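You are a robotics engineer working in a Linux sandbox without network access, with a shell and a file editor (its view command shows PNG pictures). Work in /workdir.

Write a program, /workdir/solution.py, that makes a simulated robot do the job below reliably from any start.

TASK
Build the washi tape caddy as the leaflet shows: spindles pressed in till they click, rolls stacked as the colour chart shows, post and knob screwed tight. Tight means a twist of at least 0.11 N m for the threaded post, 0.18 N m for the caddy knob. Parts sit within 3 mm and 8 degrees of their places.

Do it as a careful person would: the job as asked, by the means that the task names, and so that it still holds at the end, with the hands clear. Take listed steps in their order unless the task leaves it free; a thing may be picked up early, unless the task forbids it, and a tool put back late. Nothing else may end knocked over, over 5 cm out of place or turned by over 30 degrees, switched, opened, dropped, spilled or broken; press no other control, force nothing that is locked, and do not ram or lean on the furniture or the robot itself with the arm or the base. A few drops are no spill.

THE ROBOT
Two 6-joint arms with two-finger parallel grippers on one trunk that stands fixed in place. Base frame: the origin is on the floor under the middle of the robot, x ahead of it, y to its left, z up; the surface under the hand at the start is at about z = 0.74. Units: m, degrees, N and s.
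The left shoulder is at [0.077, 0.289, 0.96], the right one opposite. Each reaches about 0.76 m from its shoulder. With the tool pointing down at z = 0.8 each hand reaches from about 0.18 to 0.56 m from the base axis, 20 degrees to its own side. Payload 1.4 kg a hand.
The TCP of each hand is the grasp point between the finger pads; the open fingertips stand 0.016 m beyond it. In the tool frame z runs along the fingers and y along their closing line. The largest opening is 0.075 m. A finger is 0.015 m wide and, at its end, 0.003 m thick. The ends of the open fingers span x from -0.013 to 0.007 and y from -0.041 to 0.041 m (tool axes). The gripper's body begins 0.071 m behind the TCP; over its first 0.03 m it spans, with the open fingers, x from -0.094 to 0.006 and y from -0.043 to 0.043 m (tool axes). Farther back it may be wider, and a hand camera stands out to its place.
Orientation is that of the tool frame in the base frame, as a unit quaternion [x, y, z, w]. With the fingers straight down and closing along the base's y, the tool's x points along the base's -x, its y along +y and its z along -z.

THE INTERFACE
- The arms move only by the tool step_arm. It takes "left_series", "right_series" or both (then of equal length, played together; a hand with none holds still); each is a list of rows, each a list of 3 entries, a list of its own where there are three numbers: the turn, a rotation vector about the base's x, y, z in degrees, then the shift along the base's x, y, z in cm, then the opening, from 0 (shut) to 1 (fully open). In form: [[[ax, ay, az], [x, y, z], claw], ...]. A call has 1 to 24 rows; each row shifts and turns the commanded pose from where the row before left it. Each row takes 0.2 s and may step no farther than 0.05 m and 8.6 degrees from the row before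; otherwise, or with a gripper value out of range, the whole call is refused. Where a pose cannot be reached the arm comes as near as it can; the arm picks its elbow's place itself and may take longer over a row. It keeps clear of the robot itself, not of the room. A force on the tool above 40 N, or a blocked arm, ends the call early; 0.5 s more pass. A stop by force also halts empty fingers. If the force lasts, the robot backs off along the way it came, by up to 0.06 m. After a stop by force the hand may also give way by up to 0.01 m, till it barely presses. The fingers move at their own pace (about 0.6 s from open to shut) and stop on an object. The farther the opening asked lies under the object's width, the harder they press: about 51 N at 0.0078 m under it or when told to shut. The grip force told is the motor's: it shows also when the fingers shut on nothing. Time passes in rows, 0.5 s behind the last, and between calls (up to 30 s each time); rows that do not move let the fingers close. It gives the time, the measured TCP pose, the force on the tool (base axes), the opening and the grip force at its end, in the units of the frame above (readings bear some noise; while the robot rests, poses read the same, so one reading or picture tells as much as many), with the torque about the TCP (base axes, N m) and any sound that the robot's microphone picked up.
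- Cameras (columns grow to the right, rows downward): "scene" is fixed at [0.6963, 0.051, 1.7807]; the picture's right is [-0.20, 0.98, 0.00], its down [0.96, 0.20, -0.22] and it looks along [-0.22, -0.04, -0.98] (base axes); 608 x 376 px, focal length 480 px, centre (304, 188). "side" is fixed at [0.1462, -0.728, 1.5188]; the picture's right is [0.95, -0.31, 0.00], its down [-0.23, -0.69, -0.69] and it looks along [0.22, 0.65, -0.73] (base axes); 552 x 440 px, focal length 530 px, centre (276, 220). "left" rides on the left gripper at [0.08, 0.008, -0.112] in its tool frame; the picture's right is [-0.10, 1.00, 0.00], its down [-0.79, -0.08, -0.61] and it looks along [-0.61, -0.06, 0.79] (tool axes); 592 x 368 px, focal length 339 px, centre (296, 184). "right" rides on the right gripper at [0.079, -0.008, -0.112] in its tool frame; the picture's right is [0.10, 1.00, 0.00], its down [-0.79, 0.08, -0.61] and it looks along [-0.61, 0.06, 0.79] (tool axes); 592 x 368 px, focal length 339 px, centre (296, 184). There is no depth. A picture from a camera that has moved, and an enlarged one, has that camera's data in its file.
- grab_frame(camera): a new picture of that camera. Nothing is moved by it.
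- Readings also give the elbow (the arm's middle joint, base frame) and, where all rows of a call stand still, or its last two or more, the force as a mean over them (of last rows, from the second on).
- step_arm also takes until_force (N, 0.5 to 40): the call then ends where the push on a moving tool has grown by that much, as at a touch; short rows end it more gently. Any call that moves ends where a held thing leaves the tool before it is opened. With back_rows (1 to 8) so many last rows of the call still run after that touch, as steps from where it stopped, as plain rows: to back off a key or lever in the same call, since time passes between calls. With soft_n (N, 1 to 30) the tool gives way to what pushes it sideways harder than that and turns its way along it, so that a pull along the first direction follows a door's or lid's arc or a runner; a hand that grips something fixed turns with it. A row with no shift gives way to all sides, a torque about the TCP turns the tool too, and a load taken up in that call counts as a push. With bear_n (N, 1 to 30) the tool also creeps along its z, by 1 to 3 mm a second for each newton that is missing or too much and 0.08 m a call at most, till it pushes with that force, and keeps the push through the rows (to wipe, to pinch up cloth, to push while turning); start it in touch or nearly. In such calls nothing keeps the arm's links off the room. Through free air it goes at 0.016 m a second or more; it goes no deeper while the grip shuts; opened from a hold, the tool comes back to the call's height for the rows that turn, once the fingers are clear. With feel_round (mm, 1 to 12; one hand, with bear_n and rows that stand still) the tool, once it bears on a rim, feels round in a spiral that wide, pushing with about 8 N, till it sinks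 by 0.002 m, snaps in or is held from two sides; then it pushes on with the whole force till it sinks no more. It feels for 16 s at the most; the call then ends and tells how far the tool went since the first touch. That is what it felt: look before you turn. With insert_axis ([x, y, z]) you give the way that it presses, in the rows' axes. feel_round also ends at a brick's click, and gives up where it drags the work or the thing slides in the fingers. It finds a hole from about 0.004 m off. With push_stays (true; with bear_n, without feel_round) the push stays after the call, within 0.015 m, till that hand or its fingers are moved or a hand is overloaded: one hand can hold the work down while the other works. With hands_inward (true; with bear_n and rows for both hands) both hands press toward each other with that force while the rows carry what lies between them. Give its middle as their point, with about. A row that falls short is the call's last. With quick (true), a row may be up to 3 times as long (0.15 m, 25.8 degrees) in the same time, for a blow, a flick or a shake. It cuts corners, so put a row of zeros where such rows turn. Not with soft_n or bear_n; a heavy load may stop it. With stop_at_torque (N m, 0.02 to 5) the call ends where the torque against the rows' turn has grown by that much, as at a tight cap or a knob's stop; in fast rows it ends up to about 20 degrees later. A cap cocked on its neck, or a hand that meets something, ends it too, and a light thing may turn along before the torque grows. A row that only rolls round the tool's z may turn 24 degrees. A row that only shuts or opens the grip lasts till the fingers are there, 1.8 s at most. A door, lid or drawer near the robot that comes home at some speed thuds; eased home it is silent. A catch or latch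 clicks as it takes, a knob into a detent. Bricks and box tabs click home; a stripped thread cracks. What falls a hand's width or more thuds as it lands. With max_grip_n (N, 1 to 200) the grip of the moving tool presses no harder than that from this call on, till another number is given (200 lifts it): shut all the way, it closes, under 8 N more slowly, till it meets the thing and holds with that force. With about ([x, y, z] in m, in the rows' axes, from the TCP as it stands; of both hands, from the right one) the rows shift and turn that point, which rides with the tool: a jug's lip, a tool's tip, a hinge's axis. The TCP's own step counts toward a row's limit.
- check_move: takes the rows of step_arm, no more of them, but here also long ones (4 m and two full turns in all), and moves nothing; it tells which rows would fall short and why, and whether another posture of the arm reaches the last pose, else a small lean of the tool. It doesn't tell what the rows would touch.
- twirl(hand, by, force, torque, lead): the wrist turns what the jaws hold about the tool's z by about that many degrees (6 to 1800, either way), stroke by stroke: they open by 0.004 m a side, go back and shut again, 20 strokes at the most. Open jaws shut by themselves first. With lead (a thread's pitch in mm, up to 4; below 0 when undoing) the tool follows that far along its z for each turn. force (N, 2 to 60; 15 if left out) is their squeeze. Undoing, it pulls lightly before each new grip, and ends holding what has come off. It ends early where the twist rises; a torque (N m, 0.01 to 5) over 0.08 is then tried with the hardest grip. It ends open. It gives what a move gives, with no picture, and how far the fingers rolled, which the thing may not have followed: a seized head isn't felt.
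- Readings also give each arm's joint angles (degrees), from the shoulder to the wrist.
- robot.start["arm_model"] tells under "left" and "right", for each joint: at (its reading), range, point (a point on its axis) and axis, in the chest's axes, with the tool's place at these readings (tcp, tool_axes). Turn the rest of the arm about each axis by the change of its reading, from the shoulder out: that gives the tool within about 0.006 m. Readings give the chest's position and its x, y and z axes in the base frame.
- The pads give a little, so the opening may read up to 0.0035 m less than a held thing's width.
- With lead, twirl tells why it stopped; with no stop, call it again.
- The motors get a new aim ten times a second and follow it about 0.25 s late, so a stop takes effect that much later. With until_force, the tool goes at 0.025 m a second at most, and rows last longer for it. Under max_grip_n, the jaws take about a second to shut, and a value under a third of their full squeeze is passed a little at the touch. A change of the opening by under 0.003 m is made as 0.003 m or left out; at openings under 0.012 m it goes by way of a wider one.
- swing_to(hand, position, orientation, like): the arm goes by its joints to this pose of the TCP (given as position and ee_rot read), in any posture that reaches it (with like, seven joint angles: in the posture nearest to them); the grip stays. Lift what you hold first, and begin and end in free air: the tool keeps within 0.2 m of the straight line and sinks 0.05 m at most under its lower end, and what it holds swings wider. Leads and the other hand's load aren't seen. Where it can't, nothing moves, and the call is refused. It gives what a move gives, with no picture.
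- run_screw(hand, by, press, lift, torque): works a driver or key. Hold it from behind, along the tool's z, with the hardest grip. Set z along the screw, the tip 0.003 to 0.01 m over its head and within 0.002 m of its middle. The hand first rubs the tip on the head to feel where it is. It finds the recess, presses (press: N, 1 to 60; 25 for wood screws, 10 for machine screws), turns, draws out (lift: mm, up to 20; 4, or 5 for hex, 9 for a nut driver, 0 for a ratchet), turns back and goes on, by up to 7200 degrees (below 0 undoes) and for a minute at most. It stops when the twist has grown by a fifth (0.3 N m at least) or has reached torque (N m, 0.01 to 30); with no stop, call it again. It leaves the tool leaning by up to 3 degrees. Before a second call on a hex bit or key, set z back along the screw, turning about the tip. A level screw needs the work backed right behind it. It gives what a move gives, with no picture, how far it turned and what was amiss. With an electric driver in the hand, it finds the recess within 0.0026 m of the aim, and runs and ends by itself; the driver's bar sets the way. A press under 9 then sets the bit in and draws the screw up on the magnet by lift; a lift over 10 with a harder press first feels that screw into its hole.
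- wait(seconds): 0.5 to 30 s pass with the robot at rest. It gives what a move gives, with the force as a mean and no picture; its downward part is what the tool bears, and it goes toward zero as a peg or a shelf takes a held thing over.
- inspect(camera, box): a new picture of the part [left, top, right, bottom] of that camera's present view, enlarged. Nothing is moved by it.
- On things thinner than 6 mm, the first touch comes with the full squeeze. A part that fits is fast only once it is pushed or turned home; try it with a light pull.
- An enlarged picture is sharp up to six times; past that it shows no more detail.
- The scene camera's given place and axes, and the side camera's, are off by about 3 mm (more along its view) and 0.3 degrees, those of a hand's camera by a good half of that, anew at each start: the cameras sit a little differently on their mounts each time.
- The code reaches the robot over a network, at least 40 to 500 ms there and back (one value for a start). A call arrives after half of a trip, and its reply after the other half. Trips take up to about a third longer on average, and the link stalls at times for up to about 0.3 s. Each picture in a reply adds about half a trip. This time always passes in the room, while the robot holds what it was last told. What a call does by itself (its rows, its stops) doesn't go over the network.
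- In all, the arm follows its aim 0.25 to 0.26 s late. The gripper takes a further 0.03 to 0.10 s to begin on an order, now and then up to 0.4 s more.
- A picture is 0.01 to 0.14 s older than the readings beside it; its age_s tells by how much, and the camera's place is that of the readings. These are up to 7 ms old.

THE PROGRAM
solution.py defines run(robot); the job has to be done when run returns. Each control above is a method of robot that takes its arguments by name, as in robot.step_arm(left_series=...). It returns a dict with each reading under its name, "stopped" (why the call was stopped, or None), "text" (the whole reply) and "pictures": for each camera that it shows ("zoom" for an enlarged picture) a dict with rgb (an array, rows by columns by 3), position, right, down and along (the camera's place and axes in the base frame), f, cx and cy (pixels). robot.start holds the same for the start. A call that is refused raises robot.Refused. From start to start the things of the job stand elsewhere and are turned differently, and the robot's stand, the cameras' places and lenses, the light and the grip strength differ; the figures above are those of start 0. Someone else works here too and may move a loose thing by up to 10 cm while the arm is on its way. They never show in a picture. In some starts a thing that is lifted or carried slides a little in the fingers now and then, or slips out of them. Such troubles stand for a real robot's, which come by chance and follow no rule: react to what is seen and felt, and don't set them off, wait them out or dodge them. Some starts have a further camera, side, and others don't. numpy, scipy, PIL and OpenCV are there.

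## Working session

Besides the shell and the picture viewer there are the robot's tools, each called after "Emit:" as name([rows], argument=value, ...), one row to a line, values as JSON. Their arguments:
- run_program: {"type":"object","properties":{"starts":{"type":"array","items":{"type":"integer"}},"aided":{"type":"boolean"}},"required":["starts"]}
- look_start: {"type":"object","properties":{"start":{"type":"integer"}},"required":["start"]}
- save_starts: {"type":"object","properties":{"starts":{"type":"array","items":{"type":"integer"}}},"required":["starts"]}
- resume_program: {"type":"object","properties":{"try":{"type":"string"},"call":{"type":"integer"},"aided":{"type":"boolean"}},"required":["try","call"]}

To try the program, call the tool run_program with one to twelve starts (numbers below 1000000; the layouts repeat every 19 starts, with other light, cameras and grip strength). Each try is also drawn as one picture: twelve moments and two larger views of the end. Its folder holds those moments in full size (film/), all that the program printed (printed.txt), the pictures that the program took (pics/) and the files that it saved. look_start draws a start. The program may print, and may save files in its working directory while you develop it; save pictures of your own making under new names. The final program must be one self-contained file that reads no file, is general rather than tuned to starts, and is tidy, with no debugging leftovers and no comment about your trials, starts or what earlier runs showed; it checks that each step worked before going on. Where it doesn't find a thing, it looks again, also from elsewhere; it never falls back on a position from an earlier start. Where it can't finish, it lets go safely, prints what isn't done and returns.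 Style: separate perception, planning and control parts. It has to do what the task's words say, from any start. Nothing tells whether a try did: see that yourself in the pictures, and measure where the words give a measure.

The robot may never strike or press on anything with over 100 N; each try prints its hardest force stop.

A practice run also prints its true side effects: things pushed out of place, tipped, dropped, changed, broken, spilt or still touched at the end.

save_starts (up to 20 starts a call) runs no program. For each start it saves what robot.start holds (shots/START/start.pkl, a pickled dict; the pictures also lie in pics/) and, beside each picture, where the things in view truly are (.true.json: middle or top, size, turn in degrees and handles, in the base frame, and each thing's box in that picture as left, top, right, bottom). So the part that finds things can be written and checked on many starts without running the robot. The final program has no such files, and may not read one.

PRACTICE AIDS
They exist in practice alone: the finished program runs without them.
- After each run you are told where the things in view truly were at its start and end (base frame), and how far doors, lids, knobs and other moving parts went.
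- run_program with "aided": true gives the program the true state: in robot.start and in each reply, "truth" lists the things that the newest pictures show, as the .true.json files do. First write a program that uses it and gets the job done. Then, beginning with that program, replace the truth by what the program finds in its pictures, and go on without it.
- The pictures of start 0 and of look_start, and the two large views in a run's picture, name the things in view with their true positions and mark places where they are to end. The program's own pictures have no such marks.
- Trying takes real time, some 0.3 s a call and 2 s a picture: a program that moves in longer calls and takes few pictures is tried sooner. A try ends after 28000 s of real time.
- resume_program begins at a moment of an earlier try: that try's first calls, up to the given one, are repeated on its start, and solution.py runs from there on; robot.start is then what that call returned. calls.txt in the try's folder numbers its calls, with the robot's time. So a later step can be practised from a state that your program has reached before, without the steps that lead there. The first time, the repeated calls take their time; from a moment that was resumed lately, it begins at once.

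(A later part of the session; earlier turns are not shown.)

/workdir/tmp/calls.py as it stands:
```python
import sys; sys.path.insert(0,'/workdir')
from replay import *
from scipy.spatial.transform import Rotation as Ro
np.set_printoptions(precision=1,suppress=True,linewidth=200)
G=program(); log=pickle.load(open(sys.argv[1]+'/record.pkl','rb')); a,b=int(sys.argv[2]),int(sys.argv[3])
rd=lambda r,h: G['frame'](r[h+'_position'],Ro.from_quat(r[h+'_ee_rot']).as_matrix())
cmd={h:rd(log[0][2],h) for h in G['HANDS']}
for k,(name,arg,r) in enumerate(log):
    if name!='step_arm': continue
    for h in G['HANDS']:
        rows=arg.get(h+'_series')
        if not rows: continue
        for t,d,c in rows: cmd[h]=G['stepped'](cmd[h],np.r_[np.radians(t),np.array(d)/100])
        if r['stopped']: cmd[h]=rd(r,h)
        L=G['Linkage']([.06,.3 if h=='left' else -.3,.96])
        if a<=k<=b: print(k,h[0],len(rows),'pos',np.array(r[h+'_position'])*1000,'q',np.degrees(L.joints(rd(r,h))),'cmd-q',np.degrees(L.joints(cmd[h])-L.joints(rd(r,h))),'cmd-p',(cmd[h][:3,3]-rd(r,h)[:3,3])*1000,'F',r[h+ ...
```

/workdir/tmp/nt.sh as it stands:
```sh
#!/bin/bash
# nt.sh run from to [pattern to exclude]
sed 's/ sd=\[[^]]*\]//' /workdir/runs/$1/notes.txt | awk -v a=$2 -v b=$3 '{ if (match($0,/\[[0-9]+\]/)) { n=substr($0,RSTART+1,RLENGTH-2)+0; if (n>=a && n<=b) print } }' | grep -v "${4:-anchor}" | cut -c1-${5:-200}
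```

```bash
cd /workdir && tmp/nt.sh 014_start3 305 322 "anchor" 420; python tmp/calls.py runs/014_start3 312 323 | cut -c1-420
```

```text
[305] shut 0.0386 10.1 [ 0.14  0.03 -0.02  0.73 -0.31  0.12]
[307] place 1.823 lean 35
[309]   follow sup=0.78/923 d=[-0.    0.    0.03 -0.08 -0.27 -0.01]
[310]   held sup=0.78/210 d=[ 0.48  0.19  0.   -0.45  0.53  0.31] near 9.186 8.961 0.02494
[312]   follow sup=0.78/868 d=[ 0.    0.   -0.06  0.03 -0.14 -0.01]
[313]   held sup=0.76/211 d=[-0.04  0.14 -0.   -0.15  0.33  0.06] near 8.849 7.982 0.03338
[313] peck 0 before [ -1.11  -0.18  -0.16  -0.97  -5.23 -25.52] after [-0.14  0.31 -0.32  1.52  0.61 -5.31] aside [0. 0.] [0.3, -0.1, 1.9]
[314] slid [-0.12 -0.   -0.5   0.82 -0.22  0.7 ] [1.8, -0.1, 2.8]
[317]   follow sup=0.76/896 d=[-0.    0.    0.04 -0.13 -0.28 -0.01]
[318]   seated sup=0.80/90 d=[  0.28   0.61  -0.     1.61  -0.93 -33.01] [ 1.53 -0.9  -0.01]
[318] CKPT 9 cpu 85.4
[318] STEP orange roll 569.3
   [320] None ["right hand out of reach, approached as far as the arm can: row 22 (row 22: the arm would meet the robot's body; short by 0.012 m and 2.0 degrees)"]
[320] MISHAP the right arm was stopped: out of reach
[320] STEP orange roll 580.1
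   [321] None ["right hand out of reach, approached as far as the arm can: row 2 (row 2: the arm would meet the robot's body; short by 0.008 m and 0.0 degrees)"]
[321] MISHAP the right arm was stopped: out of reach
[321] STEP orange roll 581.1
   [322] None ["right hand out of reach, approached as far as the arm can: row 1 (row 1: the arm would meet the robot's body; short by 0.003 m and 1.0 degrees)"]
[322] MISHAP the right arm was stopped: out of reach
[322] STEP orange roll 581.9
314 l 9 pos [520.4 -22.6 782.8] q [-31.53  57.29  68.49  24.03 -18.36  25.69] cmd-q [-0.16  1.09 -1.79  0.63  0.26 -0.28] cmd-p [ 2.83 -2.93 -1.4 ] F [1.8, -0.1, 2.8] w 0.0386  []
315 l 1 pos [520.7 -22.7 782.4] q [-31.52  57.41  68.36  24.04 -18.37  25.7 ] cmd-q [-0.17  0.97 -1.66  0.62  0.26 -0.28] cmd-p [ 2.53 -2.83 -1.  ] F [-0.5, 0.7, 1.4] w 0.0455  []
316 l 7 pos [520.8 -22.2 867.2] q [-31.47  51.41  59.63  38.9  -18.41  25.77] cmd-q [-0.07  0.42 -1.05  0.48  0.22 -0.21] cmd-p [ 1.66 -1.27  1.38] F [-0.3, -0.2, -2.2] w 0.0455  []
319 l 12 pos [406.9 313.2 975.5] q [ 16.49  15.24  92.26  72.92 -44.8   86.04] cmd-q [-0.33  0.11 -0.44 -0.18 -0.06 -0.56] cmd-p [ 2.18 -1.59  1.38] F [2.8, 0.9, -0.5] w 0.0455  []
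320 r 23 pos [323.5 145.4 812.7] q [ 69.91  54.9   68.48  43.73 -47.64  72.26] cmd-q [ 1.57  0.49 -0.89 -0.14 -1.89  2.12] cmd-p [-6.66 10.18  3.26] F [2.3, 8.0, -1.5] w 0.0522  ["right hand out of reach, approached as far as the arm can: row 22 (row 22: the arm would meet the robot's body; short by 0.012 m and 2.0 degrees)"]
321 r 10 pos [323.2 144.9 813.9] q [ 69.94  54.91  68.16  44.36 -47.73  72.43] cmd-q [ 1.4  -4.72 -9.94 14.1  -1.41  1.42] cmd-p [-6.93  7.86 82.85] F [0.3, 4.0, -0.6] w 0.0522  ["right hand out of reach, approached as far as the arm can: row 2 (row 2: the arm would meet the robot's body; short by 0.008 m and 0.0 degrees)"]
322 r 10 pos [323.2 144.9 813.9] q [ 69.94  54.91  68.16  44.36 -47.73  72.43] cmd-q [  1.26  -1.99 -33.38  35.13  -1.02   0.89] cmd-p [ -7.5    5.05 162.39] F [0.2, 3.5, -0.8] w 0.0522  ["right hand out of reach, approached as far as the arm can: row 1 (row 1: the arm would meet the robot's body; short by 0.003 m and 1.0 degrees)"]
323 r 10 pos [323.2 144.9 813.9] q [ 69.94  54.91  68.16  44.36 -47.73  72.43] cmd-q [  1.12   0.7  -54.41  53.79  -0.63   0.35] cmd-p [ -8.08   2.25 241.92] F [0.2, 3.3, 0.3] w 0.0522  ["right hand out of reach, approached as far as the arm can: row 1 (row 1: the arm would meet the robot's body; short by 0.003 m and 1.0 degrees)"]
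```

```bash
cd /workdir; ls; ls src tmp | head -120; wc -l src/*; cat build.sh
```

```text
build.sh
calib1.py
calib2.py
calib3.py
calib4.py
dev.py
devlib.py
e2.py
e3.py
e4.py
lib0.py
meas.py
measure2.py
mock.py
mont.py
pics
replay.py
runs
shots
solution.py
src
start0
t_cal.py
t_cal2.py
t_cal3.py
t_fing.py
t_plan.py
t_show.py
t_spot.py
t_spot2.py
t_within.py
tmp
x_1.py
x_2.py
x_3.py
x_collect.py
x_dev.py
x_lib.py
src:
10_head.py
20_geometry.py
25_linkage.py
30_fit.py
35_spot.py
40_survey.py
45_calibrate.py
50_plan.py
60_arm.py
70_work.py
80_job.py

tmp:
a.png
b.png
basemove.py
bench.py
body.py
cal.pkl
cal2.pkl
calib.pkl
calib2.pkl
calls.py
cap.py
d.py
d1.txt
d2.txt
dumpfits.py
dumpseek.py
e1.py
edit1.py
fing.pkl
fric.py
fric2.py
h1.py
h1a.txt
h1b.txt
h2.py
k.png
lag.py
m.png
m0.png
m1.txt
m12.png
m18.png
m2.txt
m6.png
maps.pkl
nt.sh
o.png
o2
pics.py
rows.py
seek_013_start0.pkl
seek_013_start3.pkl
seek_013_start4.pkl
seek_013_start5.pkl
seek_013_start7.pkl
seeklib.py
show.py
show2.py
sp.png
src012
src012b
src_013
stiff.py
stiff2.py
stiff3.py
t_seek.py
v.py
v012
v1.py
w1.txt
w2.txt
x_3_012.py
    24 src/10_head.py
   459 src/20_geometry.py
    87 src/25_linkage.py
   276 src/30_fit.py
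   110 src/35_spot.py
   250 src/40_survey.py
   104 src/45_calibrate.py
   395 src/50_plan.py
   198 src/60_arm.py
   454 src/70_work.py
   137 src/80_job.py
  2494 total
#!/bin/bash
cd /workdir; if [ $# -gt 0 ]; then cat src/[0-9]*.py x_dev.py "$@" > solution.py; else cat src/[0-9]*.py > solution.py; fi
```

```bash
cd /workdir; cat src/60_arm.py
```

```text
# ======================================================================================
# CONTROL
# ======================================================================================

class Mishap(Exception):
    """Something went otherwise than planned; the step may be tried anew."""


class Link:
    """The robot, and the last thing that it told."""

    def __init__(self, robot):
        self.robot, self.reply, self.lenses = robot, robot.start, robot.start["pictures"]
        self.clicked = False

    def step_arm(self, **arguments):
        """Plays rows, and tells why they ended early, if they did."""
        try:
            self.reply = self.robot.step_arm(**arguments)
        except self.robot.Refused as refusal:
            return str(refusal)
        self.clicked |= any(sound in str(self.reply.get("heard")) for sound in ("click", "snap"))
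        return self.reply["stopped"] or ("out of reach" if "out of reach" in self.reply["text"] else None)

    def picture(self, camera, pose=None, points=None):
        """A new picture; enlarged round the points, if any are given, for a camera at that pose."""
        if points is not None:
            whole = View(self.lenses[camera], pose)
            pixels = whole.project(points).clip(0, whole.size)
            low, high = pixels.min(0), pixels.max(0)
            size = whole.size * max(((high - low) / whole.size).max(), 1 / 6)
            if size[0] < 0.85 * whole.size[0]:
                return self.enlarged(camera, np.clip((low + high - size) / 2, 0, whole.size - size), size)
        return self.robot.grab_frame(camera=camera)["pictures"][camera]

    def enlarged(self, camera, corner, size):
        box = np.r_[corner, corner + size - 1e-6].tolist()
        return self.robot.inspect(camera=camera, box=box)["pictures"]["zoom"]

    def scene_views(self, region):
        """The scene camera's view of a region of the table, in tiles of about a millimetre a pixel."""
        whole = View(self.lenses["scene"])
        corners = np.array([(x, y, TopView.LEVEL) for x, y in itertools.product(*np.transpose(region))])
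        pixels = whole.project(corners).clip(0, whole.size)
        zoom = np.clip(np.ceil(whole.local(corners.mean(0))[2] / whole.focal / (0.9 * MM)), 1, 6)
        size, low, high = whole.size / zoom, pixels.min(0), pixels.max(0)
        counts = np.clip(np.ceil((high - low) / size - 0.1), 1, zoom).astype(int)
        first = np.clip(np.round((low + high - counts * size) / 2 * zoom) / zoom, 0, whole.size - counts * size)
        return [View(self.enlarged("scene", first + size * index, size)) for index in np.ndindex(*counts)]


class Arm:
    """Moves one arm by true poses.

    drift is the error that its calibration leaves where it now is. The joints are soft: to stand
    at the readings that are wanted they aim beyond them by lag, and farther still to press.
    While it holds a part, grip is that part's pose in the tool's frame.
    """

    PACE, TURN_PACE, MOST_ROWS, LEAST_ELBOW = 0.045, 8.2 * DEG, 24, 27 * DEG

    def __init__(self, link, hand):
        self.link, self.hand = link, hand
        shoulder = link.reply["arm_model"][hand]["point"][0]
        self.linkage = Linkage(np.array(link.reply["chest position"]) + [*shoulder[:2], 0])
        self.calibration = Calibration(self.linkage, inverse(self.read) @ View.told_pose(link.lenses[hand]))
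        self.drift, self.anchored = np.eye(4), False
        self.wanted, self.aim, self.lag = self.joints, self.joints, np.zeros(6)
        self.rows, self.asked = [], self.opening
        self.held, self.grip = None, None

    def told(self, name):
        return self.link.reply[f"{self.hand}_{name}"]

    @property
    def read(self):
        return frame(self.told("position"), Rotation.from_quat(self.told("ee_rot")).as_matrix())

    @property
    def joints(self):
        return self.linkage.joints(self.read)

    @property
    def pose(self):
        return self.drift @ self.calibration.true(self.read)

    @property
    def opening(self):
        return self.told("grip_width")

    @property
    def gripper(self):
        return Gripper(self.pose, self.opening)

    @property
    def links(self):
        return Part(Cluster(self.linkage.balls(self.joints + self.calibration.offsets)), self.calibration.stand)

    def spans(self, shape):
        """Whether the fingers stand as they do round that shape."""
        return -4.5 * MM < self.opening - GRASPS[shape].width < 2 * MM

    def joints_at(self, poses):
        """The joint readings for some poses; short of them where the elbow would be all but straight."""
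        joints = self.calibration.joints(inverse(self.drift) @ poses)
        return joints + np.maximum(self.LEAST_ELBOW - joints[..., 2:3], 0) * [0, -0.49, 1, -0.51, 0, 0]

    def look(self, points=None):
        """A view through the hand's camera, enlarged round the points."""
        picture = self.link.picture(self.hand, self.pose @ self.calibration.camera, points)
        return View(picture, self.pose @ self.calibration.camera)

    def path(self, *goals):
        """Joint readings that go straight from pose to pose."""
        poses = [self.drift @ self.calibration.true(self.linkage.tool(self.wanted))]
        for goal in goals:
            step, last = difference(goal, poses[-1]), poses[-1]
            poses += [stepped(last, share * step) for share in np.linspace(0.2, 1, 5)]
        return self.joints_at(np.array(poses))

    def queue(self, step=np.zeros(6)):
        """Adds a row to those that will be played next; with no step it is a pause."""
        claw = float(np.clip(self.asked / Gripper.FULL_OPENING, 0, 1))
        self.rows.append([(step[:3] / DEG).tolist(), (step[3:] * 100).tolist(), claw])

    def lead(self, joints, pace=PACE, push=0.0, ease=0.25, turn_pace=TURN_PACE):
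        """Queues rows along a path of joint readings, slower at its ends, that press down with push (N)."""
        aims = joints + self.lag + self.linkage.wind_up(joints, push)
        aims[:, 3:] = aims[:, 3:].clip(Linkage.LOWEST[3:] + 0.3 * DEG, Linkage.HIGHEST[3:] - 0.3 * DEG)
        aims = np.r_[[self.aim], aims]
        poses = self.linkage.tool(aims)
        turns = Rotation.from_matrix(poses[1:, :3, :3] @ np.swapaxes(poses[:-1, :3, :3], 1, 2)).magnitude()
        shifts = np.linalg.norm(np.diff(poses[:, :3, 3], axis=0), axis=1)
        effort = np.r_[0, np.cumsum(np.maximum(shifts / pace, turns / turn_pace) + 1e-9)]
        share = np.linspace(0, 1, 2 + int((1 + ease) * effort[-1]))
        share -= ease * np.sin(2 * np.pi * share) / (2 * np.pi)
        poses = self.linkage.tool(np.transpose([np.interp(share * effort[-1], effort, joint) for joint in aims.T]))
        for last, pose in zip(poses, poses[1:]):
            self.queue(difference(pose, last))
        self.wanted, self.aim = joints[-1], aims[-1]

    def play(self, **options):
        """Plays the queued rows, and tells why they ended early, if they did."""
        rows, self.rows, stopped = self.rows, [], None
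        while rows and not stopped:
            stopped = self.link.step_arm(**{f"{self.hand}_series": rows[:self.MOST_ROWS]}, **options)
            rows = rows[self.MOST_ROWS:]
        if stopped:
            self.wanted = self.aim = self.joints
        if self.held:
            self.held.pose = self.pose @ self.grip
        return stopped

    def finish(self, **options):
        """Plays the queued rows to their end."""
        self.queue()
        stopped = self.play(**options)
        if stopped:
            raise Mishap(f"the {self.hand} arm was stopped: {stopped}")
        if self.held and not self.spans(self.held.shape):
            raise Mishap(f"the {self.held.name} has slipped out")

    def follow(self, joints, pace=PACE):
        """Goes along a path of joint readings that ends in free air."""
        self.lead(joints, pace)
        self.finish()
        self.wanted, self.lag = self.joints, self.aim - self.joints

    def move(self, *goals, pace=PACE):
        """Goes straight from pose to pose, and ends in free air."""
        self.follow(self.path(*goals), pace)

    def bear(self, *goals, pace=0.008, push=0.0):
        """Goes straight from pose to pose, and may end in touch."""
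        self.lead(self.path(*goals), pace, push)
        self.finish()

    def settle(self, goal, tolerance):
        """Makes up what the soft joints leave a move short of its goal."""
        for _ in range(3):
            miss = difference(goal, self.pose)
            if length(miss[3:]) < tolerance and length(miss[:3]) * 0.05 < tolerance:
                break
            if miss[5] < -8 * MM:
                raise Mishap(f"the {self.hand} hand has met something")
            self.move(stepped(self.pose, 0.8 * miss))

    def open(self, width):
        self.asked, self.held = width, None
        self.queue()
        self.play()

    def shut(self, squeeze):
        self.asked = 0.0
        self.queue()
        self.finish(max_grip_n=squeeze)
```

```bash
cd /workdir; cat src/70_work.py
```

```text
class Workbench:
    """Both arms and what they know of the table: moves them about and looks at the work."""

    CALIBRATION_VIEWS = 7
    FAINT, SEEN, CLEAR = 0.33, 0.4, 0.62
    SEARCH_TARGETS = [(0.62, 0.05), (0.62, 0.36), (0.3, 0.42), (0.27, 0.1)]

    def __init__(self, robot):
        self.link, self.scene, self.assembly, self.phantoms = Link(robot), Scene(), [], []
        self.arms = {hand: Arm(self.link, hand) for hand in HANDS}
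        self.planner = Planner(self.scene, {hand: arm.calibration for hand, arm in self.arms.items()})

    def other(self, arm):
        return self.arms[HANDS[arm.hand == HANDS[0]]]

    @property
    def base(self):
        return self.assembly[0]

    def loose(self, step):
        """The parts on the table that would do for a step."""
        return [part for part in self.scene.all(step.shape) if part not in self.assembly and part.colour == step.colour]

    def blockers(self, *but):
        """All that may stand between a camera and the parts that it looks at."""
        return [part for part in self.scene.parts if part not in but and part.shape not in (MAT, CHART)] + self.own_parts()

    def own_parts(self):
        return [blocker for arm in self.arms.values() for blocker in (arm.gripper, arm.links)]

    # ---- Getting about

    def travel(self, arm, joints, opening=None):
        """Takes an arm to joint readings, clear of the things on the table."""
        balls = Gripper.balls(round(max(arm.opening, opening or 0), 3))
        if arm.held:
            skin = apply(arm.grip, arm.held.shape.skin(12 * MM))
            balls = np.r_[balls, np.c_[skin, np.zeros(len(skin))]]
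        idle = self.other(arm)
        obstacles = self.planner.obstacles(arm.held) + [idle.links, Part(Cluster(Gripper.BULK), idle.pose)]
        route = self.planner.route(arm.hand, arm.joints, joints, balls, obstacles)
        arm.drift, arm.anchored, arm.lag = np.eye(4), False, arm.lag / 2
        arm.asked = arm.asked if opening is None else opening
        arm.follow(route)

    def rest(self, arm, joints):
        if length(joints - arm.joints) > 5 * DEG:
            self.travel(arm, joints)

    def post_lookout(self, arm):
        self.rest(arm, self.planner.lookouts[arm.hand])

    def travel_to(self, arm, pose, opening=None):
        """Takes a hand to a pose, once the other one is out of its way."""
        self.post_lookout(self.other(arm))
        arm.drift = np.eye(4)
        self.travel(arm, arm.joints_at(pose), opening)

    def park(self):
        for arm in sorted(self.arms.values(), key=lambda arm: abs(arm.pose[1, 3])):
            self.rest(arm, self.planner.parking(arm.hand))

    # ---- Looking over the table

    def survey(self, wanted):
        """Searches the scene camera's view for the parts that are not known."""
        self.park()
        views = self.link.scene_views(Search.WORKSPACE)
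        Search(self.scene, views, self.own_parts(), phantoms=self.phantoms).run(wanted)
        return views

    def overview(self, arm, joints):
        """A hand's view of the table from a stance, or None. The known parts in it calibrate the arm."""
        calibration = arm.calibration
        try:
            self.travel(arm, joints)
        except Mishap:
            return None
        picture = self.link.picture(arm.hand)
        read = View.told_pose(picture) @ inverse(calibration.told_camera)
        calibration.see_fingers(picture, arm.opening)
        view = View(picture, arm.pose @ calibration.camera)
        for wide in (False, True)[calibration.doubt(read) > DEG:]:
            camera, fit = locate_camera(self.scene.parts, view, [arm.gripper, ROBOT_BENCH], wide)
            if fit.support > 0.5:
                break
        if fit.support > self.SEEN:
            calibration.learn(read, camera, fit)
            view.pose = camera
        elif calibration.doubt(read) > DEG:
            return None
        return view, Gripper(view.pose @ inverse(calibration.camera), arm.opening)

    def calibrate(self, arm):
        """Learns how the arm truly stands; gives the overviews that it took for that."""
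        arm.calibration.see_fingers(self.link.lenses[arm.hand], self.link.robot.start[f"{arm.hand}_grip_width"])
        stances, overviews = list(self.planner.calibration_stances(arm.hand, self.CALIBRATION_VIEWS)), []
        joints = stances[0]
        while stances:
            stances.sort(key=lambda stance: abs(stance - joints).max())
            joints = stances.pop(0)
            overviews.append(self.overview(arm, joints))
        self.travel(arm, self.planner.parking(arm.hand))
        return [overview for overview in overviews if overview]

    def search_closely(self, wanted):
        """Goes over the table with the hands' cameras till the wanted parts are found."""
        for arm in self.arms.values():
            self.park()
            for x, y in self.SEARCH_TARGETS:
                if Search.lacks(self.scene, wanted):
                    target = np.array([x, y * np.sign(arm.linkage.origin[1]), TopView.LEVEL])
                    overview = self.overview(arm, self.planner.search_stance(arm.hand, target))
                    if overview:
                        Search.within_sight(self.scene, *overview).run(wanted)

    # ---- Looking at the assembly

    def follow_assembly(self, view, shift, spin):
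        """Finds the base, which is loose, within a shift and a spin of where it was."""
        centre = self.base.pose[:3, 3]
        fit = seek_edges(self.assembly, [view], centre, spread([0.02, 0.02, 3], [3, 3, 0.05]), 2 * MM,
                         self.blockers(*self.assembly), shifts_within(shift, 3 * MM, X, Y), turns_within(spin, 4 * DEG, Z, centre))
        note("  follow", fit)
        if fit.support > self.SEEN:
            moved = fit.motion @ self.base.pose
            motion = frame(np.r_[moved[:2, 3], centre[2]], turn(Z * bearing(moved[:3, 0]))) @ inverse(self.base.pose)
            for part in self.assembly:
                part.pose = motion @ part.pose
        return fit.support > self.SEEN

    def find_assembly(self):
        """Looks for the base in the scene camera, with the arms out of the way."""
        self.park()
        for shift in (0.03, 0.12):
            view = View(self.link.picture("scene", None, bounds(self.assembly, shift)))
            if self.follow_assembly(view, shift, 56 * DEG):
                return self.planner.choose_lookouts()
        raise Mishap("the base is not found")

    def anchor(self, arm, view):
        """Corrects an arm's drift, and its view, by the sight of the assembly."""
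        centre, doubt = self.base.pose[:3, 3], spread([0.4, 0.4, 1.5], 3)
        blockers = self.blockers(*self.assembly)
        fit = fit_edges(self.assembly, [view], centre, doubt, 7 * MM, blockers)
        if fit.support < self.CLEAR:
            wide = seek_edges(self.assembly, [view], centre, doubt, 2 * MM, blockers,
                              shifts_within(12 * MM, 3 * MM, X, Y, Z), turns_within(4 * DEG, 4 * DEG, Z, centre))
            fit = max(fit, wide, key=lambda fit: fit.merit)
        note("  anchor", arm.hand, fit)
        arm.anchored = fit.support > self.SEEN
        if arm.anchored:
            arm.drift, view.pose = inverse(fit.motion) @ arm.drift, inverse(fit.motion) @ view.pose
            if arm.held:
                arm.held.pose = arm.pose @ arm.grip
        return arm.anchored

    def watch(self, watcher, parts=(), spin=12 * DEG):
        """The idle hand's view of some parts at the assembly, or None if it doesn't show the base.

        Once the hand is anchored, its views tell how the base moves.
        """
        view = watcher.look(np.r_[bounds([*parts, *self.assembly], 15 * MM)])
        seen = self.follow_assembly(view, 12 * MM, spin) if watcher.anchored else self.anchor(watcher, view)
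        return view if seen else None

    def both_views(self, arm, part):
        """The views of a part at the assembly through the other hand's camera and through the hand's own."""
        side = self.watch(self.other(arm), [part])
        own = arm.look(np.r_[bounds([part], 10 * MM), bounds([self.base], 2 * MM)])
        if not self.anchor(arm, own) and side is None:
            raise Mishap("the base is not where it was")
        return [own] if side is None else [own, side]

    def see_held(self, arm):
        """Finds how the held part stands to the assembly.

        It may have slid or turned between the pads; that is believed where it fits the pictures much better.
        """
        part, views = arm.held, self.both_views(arm, arm.held)
        axes, pads, blockers = arm.pose[:3, :3], apply(arm.pose, Z * 9 * MM), self.blockers(part)
        near = fit_edges([part], views, pads, spread((1, 1.5, 1), (2, 1, 2), axes), 3 * MM, blockers)
        wide = seek_edges([part], views, pads, spread((0.5, 1.5, 0.5), (1.5, 0.7, 1.5), axes), MM, blockers,
                          shifts_within(16 * MM, 1.5 * MM, axes[:, 0], axes[:, 2]), turns_within(21 * DEG, 3 * DEG, axes[:, 1], pads))
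        marks = bounds([part], 0.0)
        apart = np.linalg.norm(apply(wide.motion, marks) - apply(near.motion, marks), axis=1).max()
        fit = wide if wide.merit > near.merit * np.interp(apart, (3 * MM, 9 * MM), (1, 1.35)) else near
        note("  held", fit, "near" if fit is near else "wide", near.merit, wide.merit, apart / MM)
        if fit.support < self.FAINT:
            raise Mishap(f"the {part.name} is not seen in the hand")
        part.pose = fit.motion @ part.pose
        arm.grip = inverse(arm.pose) @ part.pose

    def see_seated(self, part, step, views):
        """How far above its seat a part stands; infinite if it is not seen there."""
        seat, middle = self.base.pose @ step.seat, step.entries[0] / 2
        yaw = bearing(seat[:3, 0]) if part.shape is PLATE else bearing(part.pose[:3, 0])
        guess = part.at(frame(seat[:3, 3] + Z * middle, turn(Z * yaw)))
        play = {ROLL: 1.5, PLATE: 0.6}.get(part.shape, 0.25)
        shifts = shifts_within(middle + 2 * MM, 0.75 * MM, Z)[:, None] @ shifts_within(play * MM, 1.4 * MM, X, Y)
        fit = seek_edges([guess], views, guess.middle, spread(play, (play, play, 1.5)), 0.8 * MM, self.blockers(part),
                         shifts.reshape(-1, 4, 4))
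        note("  seated", fit, (apply(fit.motion, guess.pose[:3, 3]) - seat[:3, 3]) / MM)
        if fit.support < self.SEEN:
            return np.inf
        part.pose = fit.motion @ guess.pose
        return part.pose[2, 3] - seat[2, 3]


class Handling:
    """What the hands do with a part: take it up, bring it to its seat and make it fast."""

    ARM_DOUBT = spread(0.4, 2.5)
    PECKS, PECK_DEPTH, PECK_RISE = 12, 5.5 * MM, 3.5 * MM
    TORQUES, FREE_TORQUE = {POST: 0.2, KNOB: 0.26}, 0.15
    STROKES, PITCH, SNUG = 60, 1.0 * MM, 0.9 * MM

    def __init__(self, bench):
        self.bench, self.planner = bench, bench.planner
        self.handled, self.last_hold = None, None

    # ---- Picking up and setting down

    def grasp(self, part, transfer, lift=Planner.PICK_LIFT):
        """Closes a hand on a part; None if the part is not quite where the transfer expects it."""
        bench, grasps = self.bench, GRASPS[part.shape]
        arm, hold = bench.arms[transfer.hand], inverse(part.pose) @ transfer.pick
        self.handled, self.last_hold = part, (arm.hand, hold)
        if transfer.cost > Planner.WORST_COST:
            raise Mishap(f"no hand can get at the {part.name}")
        bench.travel_to(arm, raised(transfer.pick, lift), grasps.width + 2 * Planner.PICK_MARGIN)
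        view, blockers = arm.look(bounds([part], 0.035)), bench.blockers(part)
        doubt = self.ARM_DOUBT + rest_doubt(part, 1.5)
        fit = fit_edges([part], [view], part.middle, doubt, 7 * MM, blockers)
        if fit.support < bench.CLEAR or abs(part.axis[2]) < 0.5:
            spin = 24 * DEG * (abs(part.axis[2]) < 0.5 or part.shape is PLATE)
            wide = seek_edges([part], [view], part.middle, doubt, 1.5 * MM, blockers,
                              shifts_within(24 * MM, 2 * MM, X, Y), turns_within(spin, 4 * DEG, Z, part.middle))
            fit = max(fit, wide, key=lambda fit: fit.merit)
        note("pick", part.name, arm.hand, transfer.cost, fit)
        if fit.support < bench.SEEN:
            bench.phantoms.append(part.at(part.pose))
            raise Mishap(f"the {part.name} is not where it was")
        if length(fit.pivot - part.middle) > 8 * MM or length(turn_vector(fit.motion[:3, :3])) > 8 * DEG:
            part.pose = fit.motion @ part.pose
            return None
        arm.drift = inverse(fit.motion) @ arm.drift
        arm.move(raised(transfer.pick, 0.7 * lift), raised(transfer.pick, 0.5 * MM), pace=0.015)
        arm.settle(transfer.pick, 1.2 * MM)
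        arm.shut(grasps.squeeze)
        note("shut", arm.opening, arm.told("grasp_force"), dif(arm.pose, transfer.pick))
        if not arm.spans(part.shape):
            raise Mishap(f"the fingers did not close on the {part.name}")
        miss = inverse(transfer.pick) @ arm.pose
        arm.held, arm.grip = part, frame(-miss[:3, 3] * [1, 0, 1]) @ inverse(hold)
        return arm

    def fetch(self, step):
        """Takes up the handiest part for a step, in a grasp that suits its seat; by way of the mat if need be."""
        choices = self.bench.loose(step)
        if not choices:
            raise Mishap(f"the {step.name} is not found")
        for _ in range(6):
            part, transfer = self.planner.choose(choices, step)
            arm, choices = self.grasp(part, transfer), [part]
            if arm:
                arm.move(raised(arm.pose, Planner.PICK_LIFT), pace=0.02)
                if transfer.stop is None:
                    return arm
                self.set_down(arm, [transfer.stop])
        raise Mishap(f"the {step.name} could not be taken up")

    def set_down(self, arm, stops):
        """Lays the held part on the mat, in the first of some poses that the hand can bring it to."""
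        part = arm.held
        landing = self.planner.landing(arm.hand, part, arm.grip, list(stops))
        if landing is None:
            raise Mishap(f"the {part.name} can't be laid down")
        down, stop = landing
        self.bench.travel_to(arm, raised(down, 30 * MM))
        arm.move(raised(down, 12 * MM), pace=0.015)
        arm.bear(raised(down, -3 * MM))
        self.let_go(arm, raised(down, Planner.PICK_LIFT), Planner.PICK_MARGIN)
        part.pose = stop

    def let_go(self, arm, retreat, margin):
        arm.open(GRASPS[arm.held.shape].width + 2 * margin)
        arm.move(retreat, pace=0.02)

    # ---- Bringing a part to its seat

    def present(self, arm, step):
        """Carries the held part to above its seat; gives the pose on the base at which it is to be let go."""
        bench, part = self.bench, arm.held
        if bench.watch(bench.other(arm)) is None:
            raise Mishap("the base is not where it was")
        for _ in range(3):
            grip = arm.grip
            release = self.planner.release(arm.hand, part, step, grip)
            if release is None:
                break
            release = inverse(bench.base.pose) @ release
            bench.travel_to(arm, self.over(step, release, step.lift) @ inverse(grip))
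            bench.see_held(arm)
            slid = difference(arm.grip, grip)
            if length(slid[:3]) < 5 * DEG and length(slid[3:]) < 7 * MM:
                return release
        raise Mishap(f"the {part.name} sits badly in the hand")

    def over(self, step, release, height):
        """The pose of a part at a height over its seat."""
        return self.bench.base.pose @ raised(release, step.seat[2, 3] + height - release[2, 3])

    def engage(self, arm, step, release):
        """Sets the held part onto its peg or into its hole.

        It is lowered a little way; where it is stopped short it is lifted, set right by what
        the cameras show, and tried again. After some misses the tries go round the likeliest place.
        """
        bench, part = self.bench, arm.held
        entries, bias, pecks = list(step.entries), np.zeros(3), 0
        for _ in range(self.PECKS + 6):
            aside = 1.1 * step.play * heading(pecks * 137 * DEG) * (pecks > 2 and pecks % 3 > 0)
            above, below = (shifted(self.over(step, release, entries[0] + rise), aside - bias) @ inverse(arm.grip)
                            for rise in (self.PECK_RISE, -self.PECK_DEPTH))
            miss = difference(self.over(step, release, entries[0] + self.PECK_RISE), part.pose)
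            corner = raised(arm.pose, miss[5]) if miss[5] > 0 else raised(above, -miss[5])
            if length(miss[3:]) > 9 * step.play or length(miss[3:5]) > 3.5 * step.play:
                note("align", miss / UN)
                arm.move(corner, above, pace=0.012)
                bench.see_held(arm)
                continue
            arm.lead(arm.path(corner, above), 0.01)
            arm.queue()
            arm.bear(below, pace=0.003)
            bench.see_held(arm)
            error = difference(part.pose, self.over(step, release, entries[0]))
            note("peck", pecks, "before", miss / UN, "after", error / UN, "aside", aside[:2] / MM, arm.told("wrist_force"))
            if error[5] + length(error[3:5]) / 2 > -step.bite:
                bias += 0.5 * np.r_[error[3:5] - aside[:2], 0]
                pecks += 1
            else:
                entries.pop(0)
                if not entries:
                    step.part = part
                    return
            if pecks == self.PECKS:
                break
        raise Mishap(f"the {part.name} does not go on")

    # ---- Making it fast

    def slide_home(self, arm, step, release):
        """Lowers a roll or the plate as far as the fingers have room, and lets it go."""
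        part = arm.held
        down, up = (self.over(step, release, height) @ inverse(arm.grip)
                    for height in (release[2, 3] - step.seat[2, 3] - 0.5 * MM, step.clear + 12 * MM))
        arm.bear(down, pace=0.01)
        note("slid", dif(arm.pose, down), arm.told("wrist_force"))
        if arm.pose[2, 3] > down[2, 3] + 8 * MM:
            arm.bear(arm.pose)
        self.let_go(arm, up, Planner.PLACE_MARGIN)
        step.fastened = True

    def press_home(self, arm, step, release):
        """Presses a spindle down, harder and harder, till it clicks."""
        link = self.bench.link
        home = raised(arm.pose, (self.bench.base.pose @ step.seat)[2, 3] - arm.held.pose[2, 3])
        link.clicked = False
        for push in (10, 15, 20, 25, 30):
            if not link.clicked and length(arm.told("wrist_force")) < 31:
                arm.bear(home, push=push, pace=0.012)
                note("press", push, dif(arm.pose, home), arm.told("wrist_force"), arm.told("torque"))
        arm.bear(home, pace=0.02)
        note("eased", dif(arm.pose, home), arm.told("wrist_force"))
        self.let_go(arm, self.planner.way_out(arm.hand, home, 35 * MM), Planner.PICK_MARGIN)
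        step.fastened = True

    def screw_home(self, arm, step, release):
        """Turns the post or the knob stroke by stroke, till the torque stops one stroke and at once the next.

        The base is loose. Each stroke draws it back towards where it stood, and near the
        end of the thread the hand presses down, so that the base doesn't turn along.
        """
        bench, part = self.bench, arm.held
        home, stopped = bench.base.pose[:3, 3], False
        height = part.pose[2, 3] - (bench.base.pose @ step.seat)[2, 3]
        for _ in range(self.STROKES):
            snug, proving = stopped or height < self.SNUG, stopped
            sweep = 50 * DEG if proving else np.clip((height - 0.7 * MM) / self.PITCH * 2 * np.pi, 88 * DEG, 165 * DEG)
            poses = self.turn_back(arm, step, height, sweep)
            pull = (home - bench.base.pose[:3, 3]).clip(-3 * MM, 3 * MM)
            poses = shifted(poses, np.linspace(0, 1, len(poses))[:, None] * pull * (not proving))
            turned, stopped = self.turn_on(arm, step, poses, snug, proving)
            if stopped and proving and turned < 15 * DEG:
                break
            view = bench.watch(bench.other(arm), [part], 56 * DEG)
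            if view is None:
                raise Mishap("the base is not where it was")
            seen, height = bench.see_seated(part, step, [view]), max(height - turned / (2 * np.pi) * self.PITCH, 0)
            height = seen if abs(seen - height) < 1.5 * MM else height
        else:
            raise Mishap(f"the {part.name} does not get tight")
        ladder(self, arm, step, height)
        arm.move(self.planner.way_out(arm.hand, arm.pose, 40 * MM), pace=0.02)
        step.fastened = True

    def turn_back(self, arm, step, height, sweep):
        """Takes open fingers back round the part, and gives the poses of the next stroke.

        A hand that still holds the part starts from where it is, so that the thread catches first.
        """
        hold = inverse(arm.grip) if arm.held else self.last_hold[1]
        yaw = bearing(arm.pose[:3, 1]) - bearing(hold[:3, 1])
        step.part.pose = frame(apply(self.bench.base.pose, step.seat[:3, 3]) + Z * height, turn(Z * yaw))
        angles = self.planner.stroke(arm.hand, step.part, hold, 2 * np.pi if arm.held else sweep)
        if len(angles) < 6:
            raise Mishap(f"there is no room to turn the {step.name}")
        if arm.held:
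            angles = np.linspace(0, np.clip(angles[-1], -sweep, 0), 20)
        else:
            arm.lead(arm.path(*step.part.pose @ spins(np.linspace(0, angles[0], 12)) @ hold), ease=0.1)
            arm.finish()
        return step.part.pose @ spins(angles) @ hold

    def turn_on(self, arm, step, poses, snug, slowly):
        """Grips, turns through one stroke and lets go; gives the angle, and whether the torque ended it."""
        grasps, joints, push = GRASPS[step.shape], arm.joints_at(poses), 12 if snug else 3
        arm.lead(joints[:1])
        arm.asked = 0.0
        arm.queue()
        arm.lead(joints[:1], 0.015, push)
        arm.finish(max_grip_n=grasps.squeeze)
        if not arm.spans(step.shape):
            raise Mishap(f"the fingers did not close on the {step.name}")
        start = arm.pose
        arm.lead(joints, push=push, ease=0.1, turn_pace=2.5 * DEG if slowly else Arm.TURN_PACE)
        stopped = arm.play(stop_at_torque=self.TORQUES[step.shape] if snug else self.FREE_TORQUE)
        turned = wrap(bearing(start[:3, 1]) - bearing(arm.pose[:3, 1]))
        note("turned", turned / DEG, "of", len(poses) * 4, snug, slowly, dif(arm.pose, poses[int(np.argmin([length(difference(pose, arm.pose)[:3]) for pose in poses]))]), arm.opening, arm.told("wrist_force"), arm.told("torque"))
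        if stopped and "torque" not in stopped:
            raise Mishap(f"the {arm.hand} arm was stopped: {stopped}")
        arm.lead(arm.wanted[None], 0.02)
        arm.queue()
        arm.open(grasps.width + 2 * Planner.PICK_MARGIN)
        if arm.pose[2, 3] > poses[0, 2, 3] + 7 * MM:
            raise Mishap(f"the hand has slipped up the {step.name}")
        return turned, bool(stopped)


def note(*words):
    pass
```

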